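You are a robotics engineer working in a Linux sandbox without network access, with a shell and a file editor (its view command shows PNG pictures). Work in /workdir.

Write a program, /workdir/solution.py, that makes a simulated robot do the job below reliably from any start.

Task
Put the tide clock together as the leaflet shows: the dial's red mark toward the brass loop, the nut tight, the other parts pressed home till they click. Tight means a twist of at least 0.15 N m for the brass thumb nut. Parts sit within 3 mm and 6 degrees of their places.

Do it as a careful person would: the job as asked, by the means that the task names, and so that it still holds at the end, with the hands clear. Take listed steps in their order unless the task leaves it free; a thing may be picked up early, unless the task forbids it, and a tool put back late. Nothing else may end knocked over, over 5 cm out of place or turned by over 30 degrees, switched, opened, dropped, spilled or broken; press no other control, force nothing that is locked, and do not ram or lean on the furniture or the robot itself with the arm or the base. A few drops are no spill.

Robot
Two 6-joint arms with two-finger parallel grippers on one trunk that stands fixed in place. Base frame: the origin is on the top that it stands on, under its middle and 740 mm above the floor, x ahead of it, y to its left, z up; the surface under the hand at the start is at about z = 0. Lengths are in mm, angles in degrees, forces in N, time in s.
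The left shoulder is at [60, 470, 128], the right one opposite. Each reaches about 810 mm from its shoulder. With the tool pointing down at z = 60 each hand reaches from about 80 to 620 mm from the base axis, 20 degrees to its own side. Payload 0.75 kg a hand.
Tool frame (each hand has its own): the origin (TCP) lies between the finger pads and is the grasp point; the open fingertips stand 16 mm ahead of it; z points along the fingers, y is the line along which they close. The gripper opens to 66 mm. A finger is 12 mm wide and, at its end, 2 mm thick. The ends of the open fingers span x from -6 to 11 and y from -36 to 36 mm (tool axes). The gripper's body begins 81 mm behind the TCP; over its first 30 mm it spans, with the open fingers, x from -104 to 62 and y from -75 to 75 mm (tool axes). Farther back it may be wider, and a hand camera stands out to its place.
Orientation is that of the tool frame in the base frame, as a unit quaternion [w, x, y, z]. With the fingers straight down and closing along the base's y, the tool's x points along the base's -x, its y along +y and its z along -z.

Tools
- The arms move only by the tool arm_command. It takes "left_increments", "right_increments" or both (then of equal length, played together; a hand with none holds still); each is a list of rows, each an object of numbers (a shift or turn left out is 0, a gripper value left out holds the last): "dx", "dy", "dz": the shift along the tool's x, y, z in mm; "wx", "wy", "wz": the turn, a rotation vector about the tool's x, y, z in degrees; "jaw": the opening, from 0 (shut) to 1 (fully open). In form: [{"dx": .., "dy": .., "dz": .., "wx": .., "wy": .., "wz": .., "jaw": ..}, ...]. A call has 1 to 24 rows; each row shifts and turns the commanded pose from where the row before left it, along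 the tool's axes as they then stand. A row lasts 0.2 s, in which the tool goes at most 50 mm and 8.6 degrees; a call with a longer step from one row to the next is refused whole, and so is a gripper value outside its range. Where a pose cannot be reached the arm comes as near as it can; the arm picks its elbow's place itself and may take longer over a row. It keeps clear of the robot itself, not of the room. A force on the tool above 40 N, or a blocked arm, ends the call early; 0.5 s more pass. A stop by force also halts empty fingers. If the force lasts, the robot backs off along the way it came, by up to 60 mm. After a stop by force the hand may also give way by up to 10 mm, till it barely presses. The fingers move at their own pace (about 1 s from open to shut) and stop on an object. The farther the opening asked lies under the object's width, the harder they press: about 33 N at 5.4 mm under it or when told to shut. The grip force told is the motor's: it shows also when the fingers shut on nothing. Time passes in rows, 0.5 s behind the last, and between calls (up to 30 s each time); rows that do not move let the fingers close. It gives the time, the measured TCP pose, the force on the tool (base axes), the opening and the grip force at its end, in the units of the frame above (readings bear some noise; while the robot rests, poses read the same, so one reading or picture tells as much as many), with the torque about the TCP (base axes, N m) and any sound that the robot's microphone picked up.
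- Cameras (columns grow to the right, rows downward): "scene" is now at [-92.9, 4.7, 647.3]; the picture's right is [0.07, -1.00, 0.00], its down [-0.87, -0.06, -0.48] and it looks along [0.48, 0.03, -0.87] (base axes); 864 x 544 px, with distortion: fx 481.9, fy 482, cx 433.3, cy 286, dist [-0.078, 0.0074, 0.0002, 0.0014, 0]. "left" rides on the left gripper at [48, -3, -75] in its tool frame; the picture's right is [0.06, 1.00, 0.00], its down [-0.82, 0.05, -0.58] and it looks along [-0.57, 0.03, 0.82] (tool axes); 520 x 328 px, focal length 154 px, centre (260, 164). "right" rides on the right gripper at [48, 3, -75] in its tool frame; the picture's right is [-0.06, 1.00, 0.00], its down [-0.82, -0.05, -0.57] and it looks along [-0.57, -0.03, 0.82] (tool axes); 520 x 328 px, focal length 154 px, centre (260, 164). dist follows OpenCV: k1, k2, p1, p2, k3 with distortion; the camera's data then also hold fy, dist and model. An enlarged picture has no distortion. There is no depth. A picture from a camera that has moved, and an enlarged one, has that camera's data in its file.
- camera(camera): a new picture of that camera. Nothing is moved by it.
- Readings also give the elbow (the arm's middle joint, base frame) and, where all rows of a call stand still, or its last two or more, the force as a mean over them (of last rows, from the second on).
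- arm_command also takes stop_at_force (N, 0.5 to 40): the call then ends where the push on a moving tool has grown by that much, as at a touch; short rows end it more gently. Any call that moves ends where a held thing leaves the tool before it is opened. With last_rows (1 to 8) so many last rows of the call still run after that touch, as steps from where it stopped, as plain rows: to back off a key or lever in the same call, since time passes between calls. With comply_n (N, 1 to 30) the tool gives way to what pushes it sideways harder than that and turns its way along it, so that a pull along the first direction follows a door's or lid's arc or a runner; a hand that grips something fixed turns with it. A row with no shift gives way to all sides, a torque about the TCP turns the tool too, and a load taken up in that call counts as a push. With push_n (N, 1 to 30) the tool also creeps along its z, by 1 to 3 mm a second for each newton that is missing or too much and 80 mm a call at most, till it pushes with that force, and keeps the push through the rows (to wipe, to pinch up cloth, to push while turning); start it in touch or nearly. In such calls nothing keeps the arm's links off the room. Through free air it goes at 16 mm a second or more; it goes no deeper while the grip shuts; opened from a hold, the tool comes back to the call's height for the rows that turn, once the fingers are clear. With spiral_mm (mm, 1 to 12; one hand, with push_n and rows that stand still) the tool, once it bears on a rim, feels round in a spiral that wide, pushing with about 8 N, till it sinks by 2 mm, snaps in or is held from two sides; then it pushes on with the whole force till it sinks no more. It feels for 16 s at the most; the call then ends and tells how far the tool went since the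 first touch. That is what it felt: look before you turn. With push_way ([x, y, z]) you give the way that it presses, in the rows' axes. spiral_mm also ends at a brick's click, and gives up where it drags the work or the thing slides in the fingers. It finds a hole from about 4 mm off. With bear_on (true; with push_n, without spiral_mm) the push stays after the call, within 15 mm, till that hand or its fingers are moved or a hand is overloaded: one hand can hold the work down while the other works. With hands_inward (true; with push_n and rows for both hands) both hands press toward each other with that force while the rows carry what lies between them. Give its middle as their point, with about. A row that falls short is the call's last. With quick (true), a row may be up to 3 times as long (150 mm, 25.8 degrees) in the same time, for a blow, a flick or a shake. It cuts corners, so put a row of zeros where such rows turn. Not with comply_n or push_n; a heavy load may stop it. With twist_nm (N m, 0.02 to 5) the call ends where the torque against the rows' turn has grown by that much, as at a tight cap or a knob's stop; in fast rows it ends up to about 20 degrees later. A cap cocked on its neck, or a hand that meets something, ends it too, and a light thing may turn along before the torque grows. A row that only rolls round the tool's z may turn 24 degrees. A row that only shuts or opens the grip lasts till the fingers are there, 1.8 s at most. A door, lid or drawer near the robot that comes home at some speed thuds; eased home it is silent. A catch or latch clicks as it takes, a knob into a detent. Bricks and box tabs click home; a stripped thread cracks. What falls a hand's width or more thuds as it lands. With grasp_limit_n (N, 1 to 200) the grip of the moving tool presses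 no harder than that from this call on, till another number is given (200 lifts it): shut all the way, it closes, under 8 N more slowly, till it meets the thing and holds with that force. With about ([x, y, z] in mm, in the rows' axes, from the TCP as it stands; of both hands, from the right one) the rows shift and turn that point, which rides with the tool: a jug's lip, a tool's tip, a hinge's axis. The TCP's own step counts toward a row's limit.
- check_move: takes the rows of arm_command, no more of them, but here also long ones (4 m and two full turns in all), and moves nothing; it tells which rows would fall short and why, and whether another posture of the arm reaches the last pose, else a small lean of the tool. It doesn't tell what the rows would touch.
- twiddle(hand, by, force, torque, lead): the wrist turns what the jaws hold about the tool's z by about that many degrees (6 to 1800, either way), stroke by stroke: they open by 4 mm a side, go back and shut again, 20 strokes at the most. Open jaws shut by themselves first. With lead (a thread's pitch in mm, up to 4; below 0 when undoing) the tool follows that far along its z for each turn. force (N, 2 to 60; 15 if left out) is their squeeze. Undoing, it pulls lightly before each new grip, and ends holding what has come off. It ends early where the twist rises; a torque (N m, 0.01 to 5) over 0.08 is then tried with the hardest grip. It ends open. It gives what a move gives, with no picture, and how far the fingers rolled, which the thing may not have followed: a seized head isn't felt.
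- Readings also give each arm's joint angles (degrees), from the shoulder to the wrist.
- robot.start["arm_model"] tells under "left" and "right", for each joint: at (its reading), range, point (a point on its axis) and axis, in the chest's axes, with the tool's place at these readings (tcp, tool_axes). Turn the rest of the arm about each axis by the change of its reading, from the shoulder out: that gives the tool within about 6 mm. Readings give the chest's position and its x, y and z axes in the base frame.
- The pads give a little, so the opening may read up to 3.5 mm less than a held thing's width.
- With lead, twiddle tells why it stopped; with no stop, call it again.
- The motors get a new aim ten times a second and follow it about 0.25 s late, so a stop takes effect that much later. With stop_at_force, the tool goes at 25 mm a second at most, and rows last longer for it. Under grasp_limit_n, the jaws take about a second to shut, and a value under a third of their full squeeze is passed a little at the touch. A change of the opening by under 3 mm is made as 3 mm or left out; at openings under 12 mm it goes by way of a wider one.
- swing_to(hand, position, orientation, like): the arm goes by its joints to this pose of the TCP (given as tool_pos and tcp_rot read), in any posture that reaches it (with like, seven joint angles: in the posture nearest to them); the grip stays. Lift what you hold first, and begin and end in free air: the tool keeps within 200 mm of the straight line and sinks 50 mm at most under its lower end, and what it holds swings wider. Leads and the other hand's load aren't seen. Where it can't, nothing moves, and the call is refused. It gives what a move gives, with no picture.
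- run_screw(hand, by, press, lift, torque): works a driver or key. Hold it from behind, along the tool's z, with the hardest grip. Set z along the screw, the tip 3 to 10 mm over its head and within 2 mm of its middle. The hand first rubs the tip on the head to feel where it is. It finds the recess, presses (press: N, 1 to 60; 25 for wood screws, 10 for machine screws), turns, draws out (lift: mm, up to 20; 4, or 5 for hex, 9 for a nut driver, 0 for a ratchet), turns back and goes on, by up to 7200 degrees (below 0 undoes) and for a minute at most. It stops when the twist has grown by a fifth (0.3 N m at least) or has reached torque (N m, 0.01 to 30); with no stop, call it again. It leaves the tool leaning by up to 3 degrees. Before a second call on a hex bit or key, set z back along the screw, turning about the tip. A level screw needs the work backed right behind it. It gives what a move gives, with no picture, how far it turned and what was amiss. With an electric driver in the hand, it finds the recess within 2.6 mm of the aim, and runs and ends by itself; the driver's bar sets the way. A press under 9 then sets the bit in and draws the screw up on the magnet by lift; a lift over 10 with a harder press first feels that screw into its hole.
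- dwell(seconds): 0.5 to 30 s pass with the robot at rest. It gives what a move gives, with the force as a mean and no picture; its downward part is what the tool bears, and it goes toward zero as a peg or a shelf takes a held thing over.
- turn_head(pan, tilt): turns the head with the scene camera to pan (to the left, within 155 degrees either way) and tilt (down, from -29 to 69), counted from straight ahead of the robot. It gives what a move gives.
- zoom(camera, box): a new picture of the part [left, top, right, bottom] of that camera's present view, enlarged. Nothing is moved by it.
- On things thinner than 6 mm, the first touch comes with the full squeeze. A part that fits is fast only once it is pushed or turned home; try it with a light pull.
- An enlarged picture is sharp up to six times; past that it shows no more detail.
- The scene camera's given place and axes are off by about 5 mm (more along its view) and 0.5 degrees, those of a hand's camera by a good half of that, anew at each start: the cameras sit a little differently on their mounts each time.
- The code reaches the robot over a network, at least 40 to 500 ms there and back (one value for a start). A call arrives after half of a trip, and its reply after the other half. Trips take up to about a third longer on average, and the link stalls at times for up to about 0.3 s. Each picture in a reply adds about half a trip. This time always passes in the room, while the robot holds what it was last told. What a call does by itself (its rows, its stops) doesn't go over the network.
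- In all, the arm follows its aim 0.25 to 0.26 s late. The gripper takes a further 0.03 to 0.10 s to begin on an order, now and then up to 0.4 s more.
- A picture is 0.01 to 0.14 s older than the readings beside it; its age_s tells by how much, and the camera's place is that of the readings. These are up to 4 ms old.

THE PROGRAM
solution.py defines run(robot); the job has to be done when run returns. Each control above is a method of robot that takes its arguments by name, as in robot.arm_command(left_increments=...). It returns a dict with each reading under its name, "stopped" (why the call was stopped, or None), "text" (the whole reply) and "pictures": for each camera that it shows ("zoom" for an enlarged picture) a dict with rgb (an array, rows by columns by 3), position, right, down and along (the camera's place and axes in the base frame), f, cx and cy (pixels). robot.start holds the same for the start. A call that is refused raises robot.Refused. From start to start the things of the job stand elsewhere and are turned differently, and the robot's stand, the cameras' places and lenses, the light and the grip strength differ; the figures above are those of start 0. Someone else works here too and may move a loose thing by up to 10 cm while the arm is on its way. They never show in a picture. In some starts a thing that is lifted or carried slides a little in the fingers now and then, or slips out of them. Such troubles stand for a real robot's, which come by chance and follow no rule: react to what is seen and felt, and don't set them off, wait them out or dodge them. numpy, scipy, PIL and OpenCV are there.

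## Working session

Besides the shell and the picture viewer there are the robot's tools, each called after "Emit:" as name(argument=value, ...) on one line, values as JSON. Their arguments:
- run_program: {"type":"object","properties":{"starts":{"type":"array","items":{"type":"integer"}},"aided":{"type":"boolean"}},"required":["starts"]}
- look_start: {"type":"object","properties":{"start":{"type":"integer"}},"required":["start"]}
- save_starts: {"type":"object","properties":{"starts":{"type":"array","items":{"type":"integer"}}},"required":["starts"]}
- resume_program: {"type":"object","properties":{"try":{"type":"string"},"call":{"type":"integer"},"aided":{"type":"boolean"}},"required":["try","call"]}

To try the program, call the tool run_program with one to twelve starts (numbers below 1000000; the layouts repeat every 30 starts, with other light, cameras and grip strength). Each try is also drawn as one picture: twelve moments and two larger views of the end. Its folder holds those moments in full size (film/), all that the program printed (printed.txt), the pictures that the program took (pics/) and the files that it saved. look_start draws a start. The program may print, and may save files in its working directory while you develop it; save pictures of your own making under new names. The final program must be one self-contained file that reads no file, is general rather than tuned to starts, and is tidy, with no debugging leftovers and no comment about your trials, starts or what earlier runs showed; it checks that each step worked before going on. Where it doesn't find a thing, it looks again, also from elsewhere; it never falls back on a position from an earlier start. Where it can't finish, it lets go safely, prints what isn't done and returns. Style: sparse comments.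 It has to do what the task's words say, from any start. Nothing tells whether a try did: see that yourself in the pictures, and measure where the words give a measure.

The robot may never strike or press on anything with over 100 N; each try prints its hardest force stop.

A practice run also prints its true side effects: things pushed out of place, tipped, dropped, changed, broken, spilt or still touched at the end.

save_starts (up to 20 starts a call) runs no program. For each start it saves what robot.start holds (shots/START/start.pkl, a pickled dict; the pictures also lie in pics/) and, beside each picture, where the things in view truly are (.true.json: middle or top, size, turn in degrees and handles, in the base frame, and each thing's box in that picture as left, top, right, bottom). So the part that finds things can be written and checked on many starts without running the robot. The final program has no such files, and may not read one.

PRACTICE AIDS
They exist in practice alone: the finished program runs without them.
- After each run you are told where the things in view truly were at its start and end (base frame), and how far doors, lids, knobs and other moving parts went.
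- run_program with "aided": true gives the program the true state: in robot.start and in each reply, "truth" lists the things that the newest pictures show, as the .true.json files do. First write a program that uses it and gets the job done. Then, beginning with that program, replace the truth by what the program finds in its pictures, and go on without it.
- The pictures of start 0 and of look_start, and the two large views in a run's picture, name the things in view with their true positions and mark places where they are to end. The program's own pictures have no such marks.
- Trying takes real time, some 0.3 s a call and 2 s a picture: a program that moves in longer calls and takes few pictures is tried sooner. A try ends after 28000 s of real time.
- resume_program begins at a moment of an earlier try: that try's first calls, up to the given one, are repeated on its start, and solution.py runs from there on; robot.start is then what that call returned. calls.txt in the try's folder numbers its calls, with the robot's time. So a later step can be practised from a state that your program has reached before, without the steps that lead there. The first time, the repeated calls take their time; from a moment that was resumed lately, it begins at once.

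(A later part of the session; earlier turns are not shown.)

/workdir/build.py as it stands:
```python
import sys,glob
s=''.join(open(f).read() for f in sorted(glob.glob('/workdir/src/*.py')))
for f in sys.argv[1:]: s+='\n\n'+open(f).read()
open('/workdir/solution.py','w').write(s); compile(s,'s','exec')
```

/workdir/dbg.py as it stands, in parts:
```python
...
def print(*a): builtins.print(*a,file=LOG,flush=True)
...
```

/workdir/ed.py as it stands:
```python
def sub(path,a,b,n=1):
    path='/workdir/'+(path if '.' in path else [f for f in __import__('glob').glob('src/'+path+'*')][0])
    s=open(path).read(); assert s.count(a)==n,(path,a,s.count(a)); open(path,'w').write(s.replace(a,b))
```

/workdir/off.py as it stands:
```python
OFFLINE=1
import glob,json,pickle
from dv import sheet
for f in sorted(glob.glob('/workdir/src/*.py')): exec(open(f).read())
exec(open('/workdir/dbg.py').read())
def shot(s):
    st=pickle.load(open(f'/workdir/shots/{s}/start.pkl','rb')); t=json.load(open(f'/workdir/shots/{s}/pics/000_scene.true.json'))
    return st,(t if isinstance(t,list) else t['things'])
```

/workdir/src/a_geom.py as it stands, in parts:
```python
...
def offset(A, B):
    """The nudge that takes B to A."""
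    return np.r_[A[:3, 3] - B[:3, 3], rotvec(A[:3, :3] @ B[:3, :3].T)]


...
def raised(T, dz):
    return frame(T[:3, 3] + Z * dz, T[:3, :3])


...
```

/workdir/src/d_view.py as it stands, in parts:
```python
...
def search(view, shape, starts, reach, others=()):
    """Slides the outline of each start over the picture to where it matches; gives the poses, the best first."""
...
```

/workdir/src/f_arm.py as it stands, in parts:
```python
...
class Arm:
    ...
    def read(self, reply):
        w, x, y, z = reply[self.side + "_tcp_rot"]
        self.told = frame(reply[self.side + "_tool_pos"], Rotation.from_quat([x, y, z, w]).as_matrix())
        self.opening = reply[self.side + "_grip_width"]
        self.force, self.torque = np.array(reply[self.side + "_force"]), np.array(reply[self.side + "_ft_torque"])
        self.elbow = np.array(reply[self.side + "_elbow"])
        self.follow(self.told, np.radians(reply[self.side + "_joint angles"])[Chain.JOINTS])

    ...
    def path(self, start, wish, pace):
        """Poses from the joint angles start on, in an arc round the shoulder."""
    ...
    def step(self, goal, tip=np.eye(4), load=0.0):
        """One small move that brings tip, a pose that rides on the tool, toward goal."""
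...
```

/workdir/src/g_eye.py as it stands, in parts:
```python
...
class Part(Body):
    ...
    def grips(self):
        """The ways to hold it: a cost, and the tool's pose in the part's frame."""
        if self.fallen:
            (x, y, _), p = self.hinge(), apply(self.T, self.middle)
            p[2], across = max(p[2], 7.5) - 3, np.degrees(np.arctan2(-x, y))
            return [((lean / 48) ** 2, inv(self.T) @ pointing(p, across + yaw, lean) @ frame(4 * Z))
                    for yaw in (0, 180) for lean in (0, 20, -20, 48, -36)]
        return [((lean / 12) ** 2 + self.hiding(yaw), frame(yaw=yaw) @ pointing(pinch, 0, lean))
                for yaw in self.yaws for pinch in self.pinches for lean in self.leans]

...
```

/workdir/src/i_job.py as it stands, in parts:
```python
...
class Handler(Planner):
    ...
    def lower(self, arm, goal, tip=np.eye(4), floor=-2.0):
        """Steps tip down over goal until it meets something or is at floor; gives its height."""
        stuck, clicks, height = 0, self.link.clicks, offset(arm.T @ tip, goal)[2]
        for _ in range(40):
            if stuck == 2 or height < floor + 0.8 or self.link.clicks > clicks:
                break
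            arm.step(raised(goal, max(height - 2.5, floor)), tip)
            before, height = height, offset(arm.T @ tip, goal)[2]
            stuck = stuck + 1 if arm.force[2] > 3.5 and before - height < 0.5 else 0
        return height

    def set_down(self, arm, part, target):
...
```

```bash
cd /workdir && sed -n 13,100p runs/034_start49/log.txt | cut -c1-170; echo ...; sed -n 329,353p runs/034_start49/log.txt | cut -c1-170;  sed -n 484,513p runs/034_start49/log.txt | cut -c1-170
```

```text
  ## pick left nut  call 261 t 339
    look 6 left nut sup 0.65 mark 0.65 n 104 chi 13 [3.1 1.1 -4.4 | -0.1 -0.9 -0.0] at [343.5 257.2  -1. ] 0.0 tilt 0   TRUE [342. 258.   0.] 19.0 180
    look 7 left nut sup 0.74 mark 0.74 n 104 chi 8 [0.3 -0.2 -1.3 | -0.1 -0.3 0.0] at [343.7 257.5  -2. ] 0.0 tilt 0   TRUE [342. 258.   0.] 19.0 180
      step 268 l [0.3 0.2 0.8 | 0.3 -0.2 0.2] z 29.5 F [0.6 0.  0. ]
      step 269 l [0.2 -0.2 0.2 | 0.4 -0.1 -0.1] z 27.3 F [-1.4  0.8  1.6]
      step 270 l [0.5 -0.2 1.0 | 0.5 -0.0 -0.0] z 25.8 F [-0.5  1.   1.5]
      step 271 l [-0.7 -0.3 0.2 | 0.4 0.4 0.1] z 23.4 F [-0.8  0.5  0.6]
      step 272 l [1.0 1.9 -0.6 | 1.0 0.3 -0.1] z 20.3 F [-1.4  1.  -0.2]
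      step 273 l [-0.6 -0.4 0.1 | 0.7 0.7 0.2] z 17.9 F [-1.2  0.8  0.4]
      step 274 l [1.2 -0.4 0.7 | 0.7 0.4 -0.1] z 16.4 F [-0.4  0.7  2.6]
      step 275 l [-0.7 -0.1 0.7 | 0.8 0.9 0.1] z 16.5 F [ 0.3 -0.5  0.7]
      step 276 l [-0.7 0.2 0.7 | 1.0 0.9 0.0] z 16.5 F [-4.7  2.5  4.7]
      step 277 l [-0.7 0.2 0.7 | 1.0 1.0 -0.1] z 16.5 F [-5.7  2.7  5.5]
      step 278 l [-0.7 0.1 0.7 | 1.0 1.0 -0.1] z 16.5 F [-4.   1.8  6.1]
    grasp nut 26.8 [-1.4 -2.0 0.5 | 0.7 0.8 -0.2]
    look 8 left nut sup 0.94 mark 0.94 n 83 chi 10 [-0.3 0.3 1.8 | 1.0 0.6 -0.0] at [342.3 256.2  23.2] 0.0 tilt 1   TRUE [341. 256.  23.] 18.0 180
    held True [0.4 0.1 -1.5 | -0.4 1.2 0.0] w 26.8
  ## insert left nut call 281 t 364
  ## approach left nut call 281 t 364
    look 9 left dial sup 0.88 mark 1.00 n 115 chi 1 [0.1 -0.2 0.0 | -0.0 0.1 0.1] at [400.5  10.7  28.8] -89.6 tilt 0   TRUE [398.  11.  29.] -90.0 0
    look 10 left case sup 1.00 mark -1.00 n 40 chi 1 [-0.0 0.0 -0.1 | -0.0 -0.0 -0.0] at [400.2  11.6  -0.1] -89.8 tilt 0   TRUE [398.  12.   0.] -90.0 0
    look 11 left nut sup 0.87 mark 0.87 n 84 chi 3 [0.1 0.0 0.5 | 0.3 -0.6 0.0] at [403.6  11.7  70. ] 109.8 tilt 1   TRUE [401.  12.  69.] 128.0 178
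    held True [-0.0 -0.1 -0.4 | 0.5 -0.5 -0.0] w 26.8
    look 12 left dial sup 0.91 mark -1.00 n 97 chi 0 [0.2 0.1 0.1 | -0.0 0.0 0.0] at [400.6  10.9  28.9] -89.6 tilt 0   TRUE [398.  11.  29.] -90.0 0
    look 13 left case sup 1.00 mark -1.00 n 39 chi 1 [0.0 0.1 -0.0 | 0.0 -0.0 -0.0] at [400.4  11.7  -0.1] -89.8 tilt 0   TRUE [398.  12.   0.] -90.0 0
    look 14 left nut sup 0.90 mark 0.90 n 84 chi 1 [0.0 -0.1 0.2 | -0.1 -0.4 0.0] at [400.7   9.4  63.1] 110.5 tilt 0   TRUE [398.   9.  63.] 129.0 180
    held True [0.1 -0.1 -0.2 | 0.4 -0.0 0.0] w 26.8
      step 290 l [1.9 -1.8 3.6 | -0.2 -0.7 -0.1] z 63.6 F [-0.6 -0.2 -0.7]
      step 291 l [-1.2 0.2 1.4 | 0.6 0.3 -0.1] z 61.5 F [-4.6  6.5 -1. ]
      step 292 l [2.3 -2.8 4.8 | 0.0 -0.4 -0.1] z 64.9 F [-4.2  5.6 -0.5]
      step 293 l [3.3 -5.3 5.7 | -0.9 -0.7 -0.1] z 65.8 F [ 4.4 -6.8 -0.3]
      step 294 l [1.5 -2.5 5.9 | -0.3 -0.2 -0.1] z 65.9 F [ 3.6 -5.6  0.2]
      step 295 l [3.0 -3.9 7.3 | -0.7 -0.5 0.1] z 67.4 F [ 2.6 -4.5  0.4]
      step 296 l [2.2 -2.6 3.9 | -0.4 -0.2 0.1] z 63.9 F [ 3.5 -3.2  0. ]
      step 297 l [2.1 -2.3 6.4 | -0.3 -0.2 0.0] z 66.4 F [ 3.5 -3.   0. ]
      step 298 l [4.0 -4.8 7.3 | -1.0 -0.7 0.1] z 67.4 F [ 2.7 -3.1 -0.2]
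      step 299 l [1.8 -1.5 5.5 | -0.0 -0.1 0.0] z 65.5 F [-2.4  2.7 -0.4]
      step 300 l [3.4 -4.8 5.0 | -0.8 -0.6 0.1] z 65.1 F [ 2.7 -4.3  0.3]
      step 301 l [2.5 -2.8 4.5 | -0.4 -0.4 0.1] z 64.6 F [ 4.  -5.  -0.6]
      step 302 l [1.8 -2.9 6.6 | -0.4 -0.2 0.0] z 66.6 F [ 4.3 -5.1  0.5]
      step 303 l [3.2 -3.9 9.1 | -0.7 -0.6 0.0] z 69.2 F [ 1.1 -3.9  1.3]
      step 304 l [2.5 -3.9 3.6 | -0.5 -0.2 -0.1] z 63.6 F [-0.8  1.4 -0.8]
      step 305 l [2.6 -3.0 5.8 | -0.5 -0.3 0.1] z 65.8 F [ 1.  -2.4 -0.6]
      step 306 l [2.3 -2.4 4.9 | -0.2 -0.1 -0.1] z 68.2 F [-5.1  5.9 -1.9]
      step 307 l [3.1 -4.6 7.0 | -0.7 -0.4 -0.1] z 72.7 F [ 1.5 -2.3 -0.6]
      step 308 l [1.6 -1.8 4.5 | 0.2 -0.0 -0.0] z 74.8 F [ 1.6 -2.1 -1.4]
      step 309 l [3.1 -5.8 6.5 | -0.9 -0.3 -0.1] z 78.7 F [-1.4  1.6 -0.9]
      step 310 l [3.0 -3.9 5.5 | -0.7 -0.5 -0.1] z 81.7 F [ 4.9 -7.3 -0.3]
      step 311 l [1.8 -1.9 3.7 | -0.2 -0.1 -0.1] z 83.0 F [ 3.2 -3.8  0. ]
      step 312 l [2.3 -4.0 6.0 | -0.5 -0.2 -0.1] z 86.4 F [-0.2 -0.8  1. ]
      step 313 l [3.4 -4.8 6.7 | -0.8 -0.6 -0.1] z 90.6 F [ 5.  -6.7  0.3]
      step 314 l [3.9 -4.7 16.3 | -1.3 -1.1 -0.0] z 104.4 F [-0.7  0.3 -1.1]
      step 315 l [3.8 -6.1 6.7 | -1.4 -0.8 -0.1] z 108.5 F [ 0.4 -0.9  0.1]
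      step 316 l [4.6 -6.6 24.3 | -2.5 -1.8 -0.1] z 130.4 F [-1.6  0.6 -0.8]
    >> 317 arm_command left hand out of reach, approached as far as the arm can: row 1 (row 1: the arm is stretched; short by 16.0 mm and 2.0 degrees)
      step 317 l [4.8 -7.0 3.9 | -2.7 -2.0 -0.1] z 131.8 F [-0.6  0.8  0.8]
      step 318 l [1.5 -2.2 3.3 | -1.4 -1.1 -0.3] z 132.5 F [-0.1  0.6 -0.1]
      step 319 l [0.4 -0.2 -6.3 | -0.3 -0.3 -0.2] z 123.7 F [-1.1  1.4 -1.1]
      step 320 l [-0.2 0.3 5.4 | -0.3 -0.3 -0.2] z 126.6 F [-1.6  2.  -0.5]
      step 321 l [1.0 -0.7 -1.8 | -0.3 -0.4 -0.2] z 122.3 F [ 1.7 -0.9  0. ]
      step 322 l [-0.0 0.7 3.5 | 0.0 -0.2 -0.2] z 123.3 F [-0.8  1.  -0.1]
      step 323 l [0.6 -1.3 1.1 | -0.4 -0.2 0.1] z 121.9 F [ 0.3 -0.4  0.8]
      step 324 l [-0.4 0.3 -2.2 | 0.4 0.2 -0.1] z 117.3 F [ 0.3 -2.  -0.4]
      step 325 l [-0.3 0.5 1.9 | 0.4 0.2 -0.1] z 116.7 F [-2.3  1.3 -0.6]
      step 326 l [0.4 -0.5 -0.8 | 0.5 0.3 -0.1] z 113.4 F [0.  2.6 0.5]
      step 327 l [1.4 -0.6 4.9 | 0.3 -0.1 -0.0] z 115.8 F [-1.4  1.6  0.1]
      step 328 l [-0.1 -1.5 -3.1 | 0.6 0.4 -0.2] z 110.2 F [ 0.9 -1.2 -1. ]
      step 329 l [-0.6 -0.5 -5.9 | 1.3 0.9 -0.2] z 101.7 F [ 2.9 -2.7 -1.6]
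      step 330 l [-0.6 -0.2 14.8 | 0.6 0.5 -0.1] z 114.0 F [-2.   0.9 -0.6]
      step 331 l [3.5 -2.9 -2.2 | 0.2 -0.3 -0.0] z 109.3 F [-1.1 -0.2  1.1]
      step 332 l [0.1 -1.7 -11.8 | 1.3 1.2 -0.1] z 95.0 F [ 2.8 -4.9 -0.1]
      step 333 l [1.8 -2.1 9.7 | 0.7 0.3 0.0] z 102.2 F [ 4.2 -4.5 -0.6]
      step 334 l [0.2 0.6 4.4 | 1.4 0.8 0.1] z 104.0 F [-1.2  1.7  0.4]
      step 335 l [0.2 -0.8 5.3 | 0.9 0.8 -0.0] z 106.9 F [-0.8  0.1 -0.2]
      step 336 l [0.8 -1.5 -4.0 | 1.1 0.7 0.0] z 100.4 F [-2.   2.5 -0.6]
      step 337 l [0.3 0.2 -1.9 | 1.9 1.1 -0.0] z 96.0 F [-1.8  2.  -0.1]
      step 338 l [1.0 -1.6 8.8 | 1.1 0.7 -0.1] z 102.2 F [-1.   0.5 -0.5]
      step 339 l [0.6 -0.5 -4.3 | 1.7 1.2 -0.0] z 95.5 F [-2.7  2.5 -1.3]
      step 340 l [1.2 -0.8 7.3 | 1.4 0.9 -0.1] z 100.3 F [-1.4  2.4 -0.9]
      step 341 l [1.6 -2.7 4.1 | 0.8 0.6 -0.0] z 101.8 F [-1.2  0.7 -0.3]
      step 342 l [1.5 -2.1 -6.3 | 1.5 1.1 -0.0] z 93.1 F [-0.4 -1.  -0.1]
      step 343 l [-0.8 0.7 -2.1 | 2.5 1.8 -0.0] z 88.5 F [-0.2  0.4 -1.5]
      step 344 l [0.5 -0.7 10.7 | 1.6 1.1 -0.0] z 96.7 F [-0.7  0.2 -0.2]
      step 345 l [2.2 -4.0 3.0 | 0.7 0.6 -0.0] z 97.2 F [ 0.6 -1.8 -0.7]
      step 347 l [1.3 -1.2 -1.4 | -0.4 -0.4 -0.0] z 99.4 F [ 0.  -0.6 -0.9]
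    look 15 left dial sup 0.90 mark 1.00 n 149 chi 2 [0.5 -0.5 0.4 | -0.0 -0.0 -0.0] at [401.1  10.4  29.2] -89.6 tilt 0   TRUE [398.  11.  29.] -90.0 0
    look 16 left case sup 0.98 mark -1.00 n 56 chi 1 [0.0 0.0 -0.1 | -0.0 0.0 -0.2] at [400.6  11.4  -0.1] -90.0 tilt 0   TRUE [398.  12.   0.] -90.0 0
    look 17 left nut sup 0.87 mark 0.87 n 84 chi 0 [0.0 -0.0 0.1 | 0.0 0.0 0.0] at [404.3   6.3  99.3] 110.2 tilt 0   TRUE [402.   7.  99.] 129.0 179
...
  ## pick left nut  call 573 t 722
    look 30 left nut sup 0.97 mark 0.97 n 104 chi 5 [2.0 0.6 -2.5 | 0.1 -0.5 0.0] at [235.9  39.3   8.2] -121.2 tilt 178  
    look 31 left nut sup 0.87 mark 0.87 n 104 chi 0 [-0.1 0.1 0.0 | 0.2 0.1 0.0] at [235.3  38.9   8.2] -108.3 tilt 178  
      step 581 l [-1.6 1.2 -1.1 | -0.0 0.4 -0.4] z 24.7 F [-0.3 -0.2  0. ]
      step 582 l [0.4 -0.5 -0.0 | -0.5 0.3 0.2] z 25.7 F [ 0.2  0.2 -0.8]
      step 583 l [0.4 0.0 0.4 | -0.1 -0.5 -0.5] z 23.7 F [-1.5  1.6  0.3]
      step 584 l [1.6 -0.6 -0.0 | -0.1 -0.3 0.4] z 21.1 F [-0.4  1.9  0.7]
      step 585 l [-1.7 0.3 -0.7 | 0.4 -0.1 -0.6] z 17.9 F [-0.8  1.4  0.7]
      step 586 l [2.5 -0.5 1.5 | 0.1 -0.0 0.7] z 16.9 F [-0.8  1.2  1.1]
      step 587 l [0.9 -0.2 0.4 | 0.6 -0.5 -0.7] z 14.8 F [-0.9  1.9  3.4]
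      step 588 l [0.8 -1.5 1.9 | 0.2 0.2 0.3] z 14.6 F [-1.4  2.6  4.8]
      step 589 l [0.9 -1.8 2.0 | 0.2 -0.2 -0.4] z 14.8 F [0.6 0.  2.7]
      step 590 l [0.1 -2.1 2.0 | 0.2 0.4 -0.1] z 14.7 F [-0.1 -0.7  3.1]
      step 591 l [0.1 -1.8 1.9 | 0.5 0.3 -0.3] z 14.7 F [ 0.2 -3.   3.8]
      step 592 l [0.1 -1.9 2.1 | 0.1 0.9 0.1] z 14.9 F [ 0.  -2.6  3.5]
      step 593 l [0.0 -1.4 1.9 | 0.4 0.4 -0.8] z 14.6 F [ 0.1 -0.9  3.3]
      step 594 l [0.0 -1.4 2.0 | 0.4 0.6 -0.5] z 14.8 F [-0.6 -1.   3. ]
      step 595 l [0.1 -1.6 2.1 | 0.3 1.0 -0.1] z 14.9 F [ 0.4 -1.3  4.1]
      step 596 l [0.1 -1.6 2.1 | 0.3 1.0 -0.1] z 14.9 F [-0.5 -1.5  4.2]
      step 597 l [0.1 -1.6 2.1 | 0.3 1.1 0.0] z 14.9 F [-0.5 -1.2  4.8]
      step 598 l [0.1 -1.6 2.1 | 0.3 1.0 -0.1] z 14.9 F [-0.7 -0.9  5.4]
      step 599 l [0.1 -1.6 2.1 | 0.3 1.0 -0.1] z 14.9 F [-0.2 -1.3  6.4]
      step 600 l [0.1 -1.6 2.1 | 0.3 1.0 -0.1] z 14.9 F [-0.5 -0.6  5.7]
    grasp nut 38.7 [0.1 -1.6 2.1 | 0.3 1.0 -0.1]
nut: the fingers don't get round the nut
  ## insert left nut call 719 t 922
  ## approach left nut call 719 t 922
    look 67 left dial sup 0.90 mark 1.00 n 131 chi 1 [-0.5 0.0 0.0 | -0.0 0.1 0.0] at [398.    8.8  28.9] -90.1 tilt 0   TRUE [398.  11.  29.] -90.0 0
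    look 68 left case sup 0.89 mark 1.00 n 47 chi 0 [0.0 0.0 0.0 | -0.0 -0.0 -0.0] at [398.1   9.6  -0.1] -90.3 tilt 0   TRUE [398.  12.   0.] -90.0 0
    look 69 left nut sup 0.86 mark 0.86 n 83 chi 0 [-0.1 0.0 0.2 | 0.1 0.1 -0.0] at [397.8   9.   76.1] 89.5 tilt 0   TRUE [398.  11.  75.] -28.0 1
    held True [0.1 0.0 -0.2 | -0.1 0.1 0.0] w 26.7
    look 70 left dial sup 0.92 mark 1.00 n 121 chi 1 [0.2 0.1 -0.2 | -0.0 0.0 0.0] at [398.5   9.   28.7] -90.1 tilt 0   TRUE [398.  11.  29.] -90.0 0
    look 71 left case sup 0.91 mark 1.00 n 47 chi 1 [0.1 0.0 -0.1 | -0.0 -0.0 -0.0] at [398.3   9.7  -0.1] -90.3 tilt 0   TRUE [398.  12.   0.] -90.0 0
    look 72 left nut sup 0.83 mark 0.83 n 83 chi 1 [-0.1 0.0 0.2 | 0.2 -0.1 0.0] at [396.7   7.8  61.8] 89.5 tilt 1   TRUE [397.  10.  61.] -28.0 1
    held True [0.1 0.0 -0.2 | -0.2 -0.1 0.0] w 26.7
      step 728 l [-2.2 -0.8 0.4 | 0.7 0.6 -0.2] z 60.4 F [-0.7  0.8 -0.1]
      step 729 l [-1.6 -0.5 1.9 | 0.8 0.4 -0.2] z 61.9 F [-4.6  5.3 -0.7]
      step 730 l [0.2 -1.8 1.2 | 0.3 0.1 -0.1] z 61.3 F [-0.1  1.1  0.5]
      step 731 l [-0.8 1.7 -0.5 | 1.1 0.6 0.1] z 59.6 F [-3.7  4.1 -1. ]
      step 732 l [1.8 -0.9 0.3 | 0.3 0.2 0.2] z 60.4 F [ 2.6 -2.5  0.7]
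      step 733 l [-0.4 1.1 -0.6 | 0.8 0.7 0.1] z 59.5 F [-1.7  3.3 -0.8]
      step 734 l [-0.6 0.0 -0.2 | 0.6 0.8 0.0] z 59.9 F [-2.2  1.4 -1.3]
      step 735 l [1.4 -2.1 2.3 | -0.0 0.2 0.1] z 59.7 F [0.3 0.  0.8]
      step 736 l [-1.3 2.4 -3.4 | 1.5 1.1 -0.0] z 53.7 F [-3.7  4.9 -1. ]
      step 737 l [-0.9 1.0 -1.8 | 1.0 0.7 -0.1] z 49.5 F [ 2.7 -2.  -2.2]
      step 738 l [0.1 -0.2 -1.6 | 0.6 0.5 -0.0] z 49.4 F [-1.1  0.4 -1.1]
      step 739 l [-0.2 -0.5 -1.5 | 0.5 0.5 0.0] z 49.5 F [ 3.  -4.  -0.6]
      step 740 l [-0.2 -0.4 -1.2 | 0.5 0.5 0.0] z 49.8 F [ 2.2 -3.6 -1.1]
      step 741 l [0.1 0.3 -0.8 | 0.6 0.5 -0.0] z 50.2 F [ 0.  -0.5 -3.2]
      step 742 l [-0.5 -0.4 1.5 | 0.6 0.6 -0.0] z 49.2 F [-4.4  5.2 -1. ]
      step 743 l [-0.3 -0.8 2.5 | 0.5 0.6 -0.0] z 49.2 F [-3.4  4.   1.3]
      step 744 l [0.6 -0.5 2.4 | 0.5 0.5 -0.0] z 49.1 F [-1.8  1.   3. ]
      step 745 l [0.6 -0.5 2.5 | 0.5 0.5 -0.0] z 49.1 F [-1.2  1.5  6.1]
      step 746 l [0.6 -0.6 2.5 | 0.5 0.4 0.0] z 49.1 F [ 1.9 -2.3  9. ]
  ## screw left call 746 t 955
```

```bash
cd /workdir; grep -l "slip\|left the" runs/031_start*/log.txt runs/029_start*/log.txt; grep -h ">>" runs/03[13]_start*/log.txt | grep -v "heard: snap$" | sed 's/>> [0-9]* //' | sort | uniq -c | sort -rn | head -20
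```

```text
      2     arm_command stopped in row 6 (left hand): the held thing left the tool; the commanded pose is now the measured one
      2     arm_command stopped in row 5 (left hand): the held thing left the tool; the commanded pose is now the measured one
      2     arm_command stopped in row 4 (left hand): the held thing left the tool; the commanded pose is now the measured one
      1     arm_command stopped in row 8 (left hand): the held thing left the tool; the commanded pose is now the measured one
      1     arm_command stopped in row 5 (right hand): the held thing left the tool; the commanded pose is now the measured one
      1     arm_command stopped in row 11 (left hand): the held thing left the tool; the commanded pose is now the measured onegrep: runs/031_start*/log.txt: No such file or directory
grep: runs/029_start*/log.txt: No such file or directory
```

```bash
cd /workdir && ls runs/031_start*/ | head -30; head -c 1500 runs/031_start1[0-9]/calls.txt | head -30; cat rep.py
```

```text
runs/031_start0/:
L001.jpg
L002.jpg
L003.jpg
L004.jpg
L005.jpg
L006.jpg
L007.jpg
L008.jpg
L009.jpg
L010.jpg
L011.jpg
L012.jpg
L013.jpg
L014.jpg
L015.jpg
L016.jpg
L017.jpg
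L018.jpg
L019.jpg
L020.jpg
L021.jpg
L022.jpg
L023.jpg
L024.jpg
L025.jpg
L026.jpg
L027.jpg
L028.jpg
L029.jpg
1 3.0 s arm_command
2 5.7 s arm_command
3 6.1 s zoom
4 6.8 s zoom
5 8.5 s turn_head
6 9.0 s camera
7 9.7 s zoom
8 12.5 s zoom
9 13.7 s zoom
10 15.6 s zoom
11 16.3 s zoom
12 17.1 s zoom
13 17.9 s zoom
14 18.7 s zoom
15 19.5 s zoom
16 20.4 s zoom
17 21.1 s zoom
18 22.2 s zoom
19 23.0 s zoom
20 23.6 s zoom
21 24.2 s camera
22 25.0 s zoom
23 25.6 s zoom
24 30.0 s arm_command
25 30.5 s zoom
26 35.3 s arm_command
27 35.9 s zoom
28 42.0 s arm_command
29 43.7 s arm_command
30 44.1 s zoom
"""offline replay of recorded looks"""
exec(open('/workdir/off.py').read())
import os
KIND={k.name:k for k in (Case,Cell,Movement,Dial,Nut,Hand,Rim)}
import functools
@functools.cache
def pic_files(run):
    calls=[int(l.split()[0]) for l in open(run+'/calls.txt') if l.split()[-1] in('zoom','camera')]
    files=sorted((f for f in glob.glob(run+'/pics/*.png') if not os.path.basename(f).startswith('000')),key=lambda f:int(os.path.basename(f).split('_')[0]))
    return dict(zip(calls,files))
def pic_of(run,call):
    f=pic_files(run)[call]; pic=json.load(open(f[:-3]+'json')); pic['rgb']=cv2.imread(f)[...,::-1]; return pic
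def recs(pattern,keep=lambda r:True):
    for run in sorted(glob.glob(pattern)):
        if not os.path.exists(run+'/rec.pkl'): continue
        for r in pickle.load(open(run+'/rec.pkl','rb')):
            if keep(r) and r['call'] in pic_files(run): r['run']=run; yield r
def shape_of(name,closed): return case_shape(False) if name=='case' and closed else KIND[name].shape
def view_of(r):
    v=View(pic_of(r['run'],r['call']),r['camT']); v.mask=cv2.imdecode(r['mask'],0); return v
def others_of(r): return [(shape_of(n,r['closed']),T) for n,T in r['others']]
def draw(view,shape,T,others=(),text=''):
    im=view.rgb.astype(np.uint8).copy(); im[view.mask>0]=im[view.mask>0]*.8+[0,40,40]
    P,uv,n,k=view.outline(shape,T,others)
    if len(P):
        d,w=view.edges(uv,n,k,max(2,0.6*view.scale(T[:3,3])))
        for p,dd,ww in zip(uv,d,w): cv2.circle(im,(int(round(p[0]*16)),int(round(p[1]*16))),18,(0,255,0) if ww>.15 and abs(dd)<1.5 else (255,0,255),-1,cv2.LINE_AA,4)
    cv2.putText(im,text,(4,16),0,.55,(255,255,0),2); return im
def montage(ims,cols=4,w=390,path='v/a.png'):
    ims=[cv2.resize(i,(w,int(w*328/520)),interpolation=cv2.INTER_AREA) for i in ims]; ims+=[ims[0]*0]*(-len(ims)%cols)
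    cv2.imwrite(path,np.vstack([np.hstack(ims[i:i+cols]) for i in range(0,len(ims),cols)])[...,::-1])
class Fake(Bench):
    def __init__(self,r):
        self.belief=b=Belief(); self.part=p=KIND[r['part']](b); p.shape=shape_of(r['part'],r['closed']); p.known=True
        H=r['holder'] if r['holder'] is not None else np.eye(4)
        p.put(inv(H)@r['T'],np.zeros(6),Head(b,H)); Rr=np.kron(np.eye(2),H[:3,:3]); b.P=Rr.T@r['cov']@Rr
        self.eye=Head(b,r['camT']); self.eye.arm=None if r['eye']=='scene' else type('A',(),dict(T=r['tool'])); self.eye.name=r['eye']; self.o=others_of(r); self.parts=[p]
        self.dial=type('D',(),dict(fast=r['closed']))
    def others(self,part): return self.o
D.draw=False
def rematch(r,slips=None):
    F=Fake(r); v=view_of(r); D.truth=r['truth']; D.count=r['n']-1
    got=F.match(F.eye,v,F.part,(Handler.SLIPS if r['slips'] else ()) if slips is None else slips)
    return F,v,got
```

```bash
cd /workdir && cat > st3.py <<'E'
import sys,glob,re,os
import numpy as np
for d in sorted(sum((glob.glob(p) for p in sys.argv[1:]),[])):
    f=d+'/log.txt' if os.path.exists(d+'/log.txt') else d+'/printed.txt'
    out=[];span=None;cur=None;slips=0
    for l in open(f):
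        if 'left the tool' in l and '>>' in l: slips+=1; out.append('SLIP')
        m=re.search(r'plan (\w+).*span (\d+)',l)
        if m and span is None: span=int(m.group(2))
        if '## bring' in l: span=None
        m=re.search(r'## insert (\w+) (\w+)',l)
        if m: cur=[m.group(2),0,[]]; continue
        if cur and l.strip().startswith('step'):
            v=re.search(r'\[(.*?) \|',l).group(1).split(); cur[1]+=1; cur[2].append(np.hypot(float(v[0]),float(v[1])))
        if cur and re.search(r'## (screw|release|align)|=====',l):
            if cur[1]: out.append('%s s%s n%d e%.1f'%(cur[0][:3],span,cur[1],np.mean(cur[2])))
            cur=None
    print(d[5:],'; '.join(out))
E
python3 st3.py 'runs/029_*' 'runs/031_*' 'runs/033_*'
```

```text
029_start10 cel s558 n11 e0.9; mov s553 n18 e0.6; dia s566 n37 e0.9; nut s585 n25 e0.8; han s584 n11 e0.5; rim s556 n13 e0.9; rim s534 n59 e0.9
029_start15 cel s569 n15 e0.8; SLIP; mov s481 n23 e0.8; dia s492 n27 e0.8; nut s488 n15 e0.5; han s486 n8 e1.2; han s489 n12 e0.4; rim s570 n15 e1.0
029_start2 SLIP; cel s501 n13 e0.6; mov s515 n13 e0.6; dia s525 n22 e0.7; nut s521 n18 e1.2; han s518 n19 e0.9; rim s584 n84 e0.8
029_start3 cel s471 n13 e1.0; mov s478 n15 e0.7; dia s485 n21 e0.6; nut s484 n10 e0.7; han s575 n21 e1.2; rim s550 n14 e1.0
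031_start0 cel s513 n10 e0.5; mov s522 n11 e0.6; SLIP; dia s532 n31 e1.1; nut s528 n16 e0.8; SLIP
031_start1 cel s548 n15 e0.8; mov s560 n21 e0.9; dia s569 n25 e0.8; nut s566 n20 e1.1; han s564 n29 e1.4; rim s566 n24 e1.2
031_start13 cel s435 n17 e0.8; mov s446 n10 e0.4; dia s485 n20 e0.8; nut s481 n22 e0.9; han s481 n9 e0.4; rim s571 n13 e1.0
031_start4 cel s446 n10 e0.6; SLIP; mov s441 n22 e0.9; dia s453 n24 e0.7; nut s449 n21 e1.0; han s450 n10 e0.7; rim s369 n9 e1.3
031_start5 cel s573 n16 e0.7; mov s520 n14 e0.6; dia s528 n21 e0.8; nut s527 n14 e0.7; han s570 n9 e0.7; rim s563 n22 e1.0
031_start6 cel s567 n18 e0.7; mov s566 n14 e0.7; dia s574 n36 e1.2; nut s570 n24 e1.2; han s566 n9 e0.5; rim s566 n13 e1.1
031_start7 cel s488 n12 e0.7; mov s497 n15 e0.6; dia s507 n22 e0.8; nut s504 n12 e1.3; han s501 n11 e0.9; rim s573 n11 e1.0
031_start9 cel s493 n15 e0.5; SLIP; mov s469 n15 e0.6; dia s480 n29 e0.8; nut s477 n14 e0.6; han s475 n8 e0.7; rim s379 n10 e0.8
033_start30 cel s512 n13 e0.8; mov s521 n15 e0.5; dia s530 n30 e0.9; nut s527 n19 e1.1; han s535 n12 e1.0; rim s560 n16 e1.0
033_start32 cel s524 n18 e1.1; mov s516 n15 e0.7; dia s526 n27 e0.8; nut s522 n15 e0.6; han s526 n11 e0.7; rim s450 n40 e0.9
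033_start33 cel s482 n14 e0.6; mov s487 n17 e0.7; SLIP; dia s498 n23 e0.9; nut s495 n14 e0.9; han s438 n8 e0.6; rim s457 n12 e0.9
033_start38 cel s403 n14 e1.1; SLIP; mov s417 n9 e0.3; dia s430 n21 e0.8; nut s427 n10 e1.0; han s430 n12 e1.1; rim s424 n9 e0.9
033_start41 cel s560 n16 e0.9; mov s570 n27 e1.0; dia s559 n31 e0.9; nut s576 n23 e1.2; han s578 n21 e1.1; rim s561 n22 e0.9
033_start42 cel s557 n25 e0.9; SLIP; mov s564 n17 e0.8; dia s573 n23 e0.9; SLIP; nut s569 n22 e0.9; han s570 n15 e1.1; SLIP; rim s548 n17 e0.9
033_start44 cel s562 n15 e0.9; mov s573 n20 e0.8; dia s558 n29 e1.0; nut s581 n15 e0.4; han s577 n13 e0.7; rim s556 n13 e1.2
033_start45 cel s473 n12 e0.7; mov s484 n19 e0.7; dia s495 n32 e0.9; SLIP; nut s492 n17 e0.8
033_start46 cel s544 n8 e0.7; mov s557 n20 e0.8; dia s566 n35 e1.2; nut s562 n22 e0.9; han s559 n20 e1.1; rim s500 n38 e0.9
033_start47 cel s519 n11 e0.7; mov s558 n18 e0.9; dia s568 n21 e1.2; nut s564 n17 e0.8; han s563 n8 e0.4; rim s554 n14 e0.8
033_start48 cel s519 n11 e0.6; SLIP; SLIP; SLIP; mov s501 n12 e0.3; dia s511 n35 e1.0; nut s507 n12 e0.6; han s507 n14 e0.7; rim s567 n12 e0.7
033_start49 cel s548 n13 e0.9; mov s556 n14 e0.7; dia s573 n42 e1.2; nut s591 n16 e0.8
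```

```bash
cd /workdir && cat ed.py && python3 - <<'E'
exec(open('ed.py').read())
sub('i_','''        stuck, clicks, height = 0, self.link.clicks, offset(arm.T @ tip, goal)[2]
        for _ in range(40):
            if stuck == 2 or height < floor + 0.8 or self.link.clicks > clicks:
                break
            arm.step(raised(goal, max(height - 2.5, floor)), tip)
            before, height = height, offset(arm.T @ tip, goal)[2]
            stuck = stuck + 1 if arm.force[2] > 3.5 and before - height < 0.5 else 0
        return height
''','''        stuck, clicks, heights = 0, self.link.clicks, [offset(arm.T @ tip, goal)[2]]
        while stuck < 2 and heights[-1] > floor + 0.8 and self.link.clicks == clicks and len(heights) < 40:
            arm.step(raised(goal, max(min(heights) - 2.5, floor)), tip)
            heights.append(offset(arm.T @ tip, goal)[2])
            stuck = stuck + 1 if arm.force[2] > 3.5 and heights[-2] - heights[-1] < 0.5 else 0
        return heights[-1]
''')
sub('g_','max(p[2], 7.5) - 3','max(p[2], 8.5) - 3')
E
python3 build.py dbg.py && cp -r src old/src_v6
```

```text
def sub(path,a,b,n=1):
    path='/workdir/'+(path if '.' in path else [f for f in __import__('glob').glob('src/'+path+'*')][0])
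    s=open(path).read(); assert s.count(a)==n,(path,a,s.count(a)); open(path,'w').write(s.replace(a,b))
```

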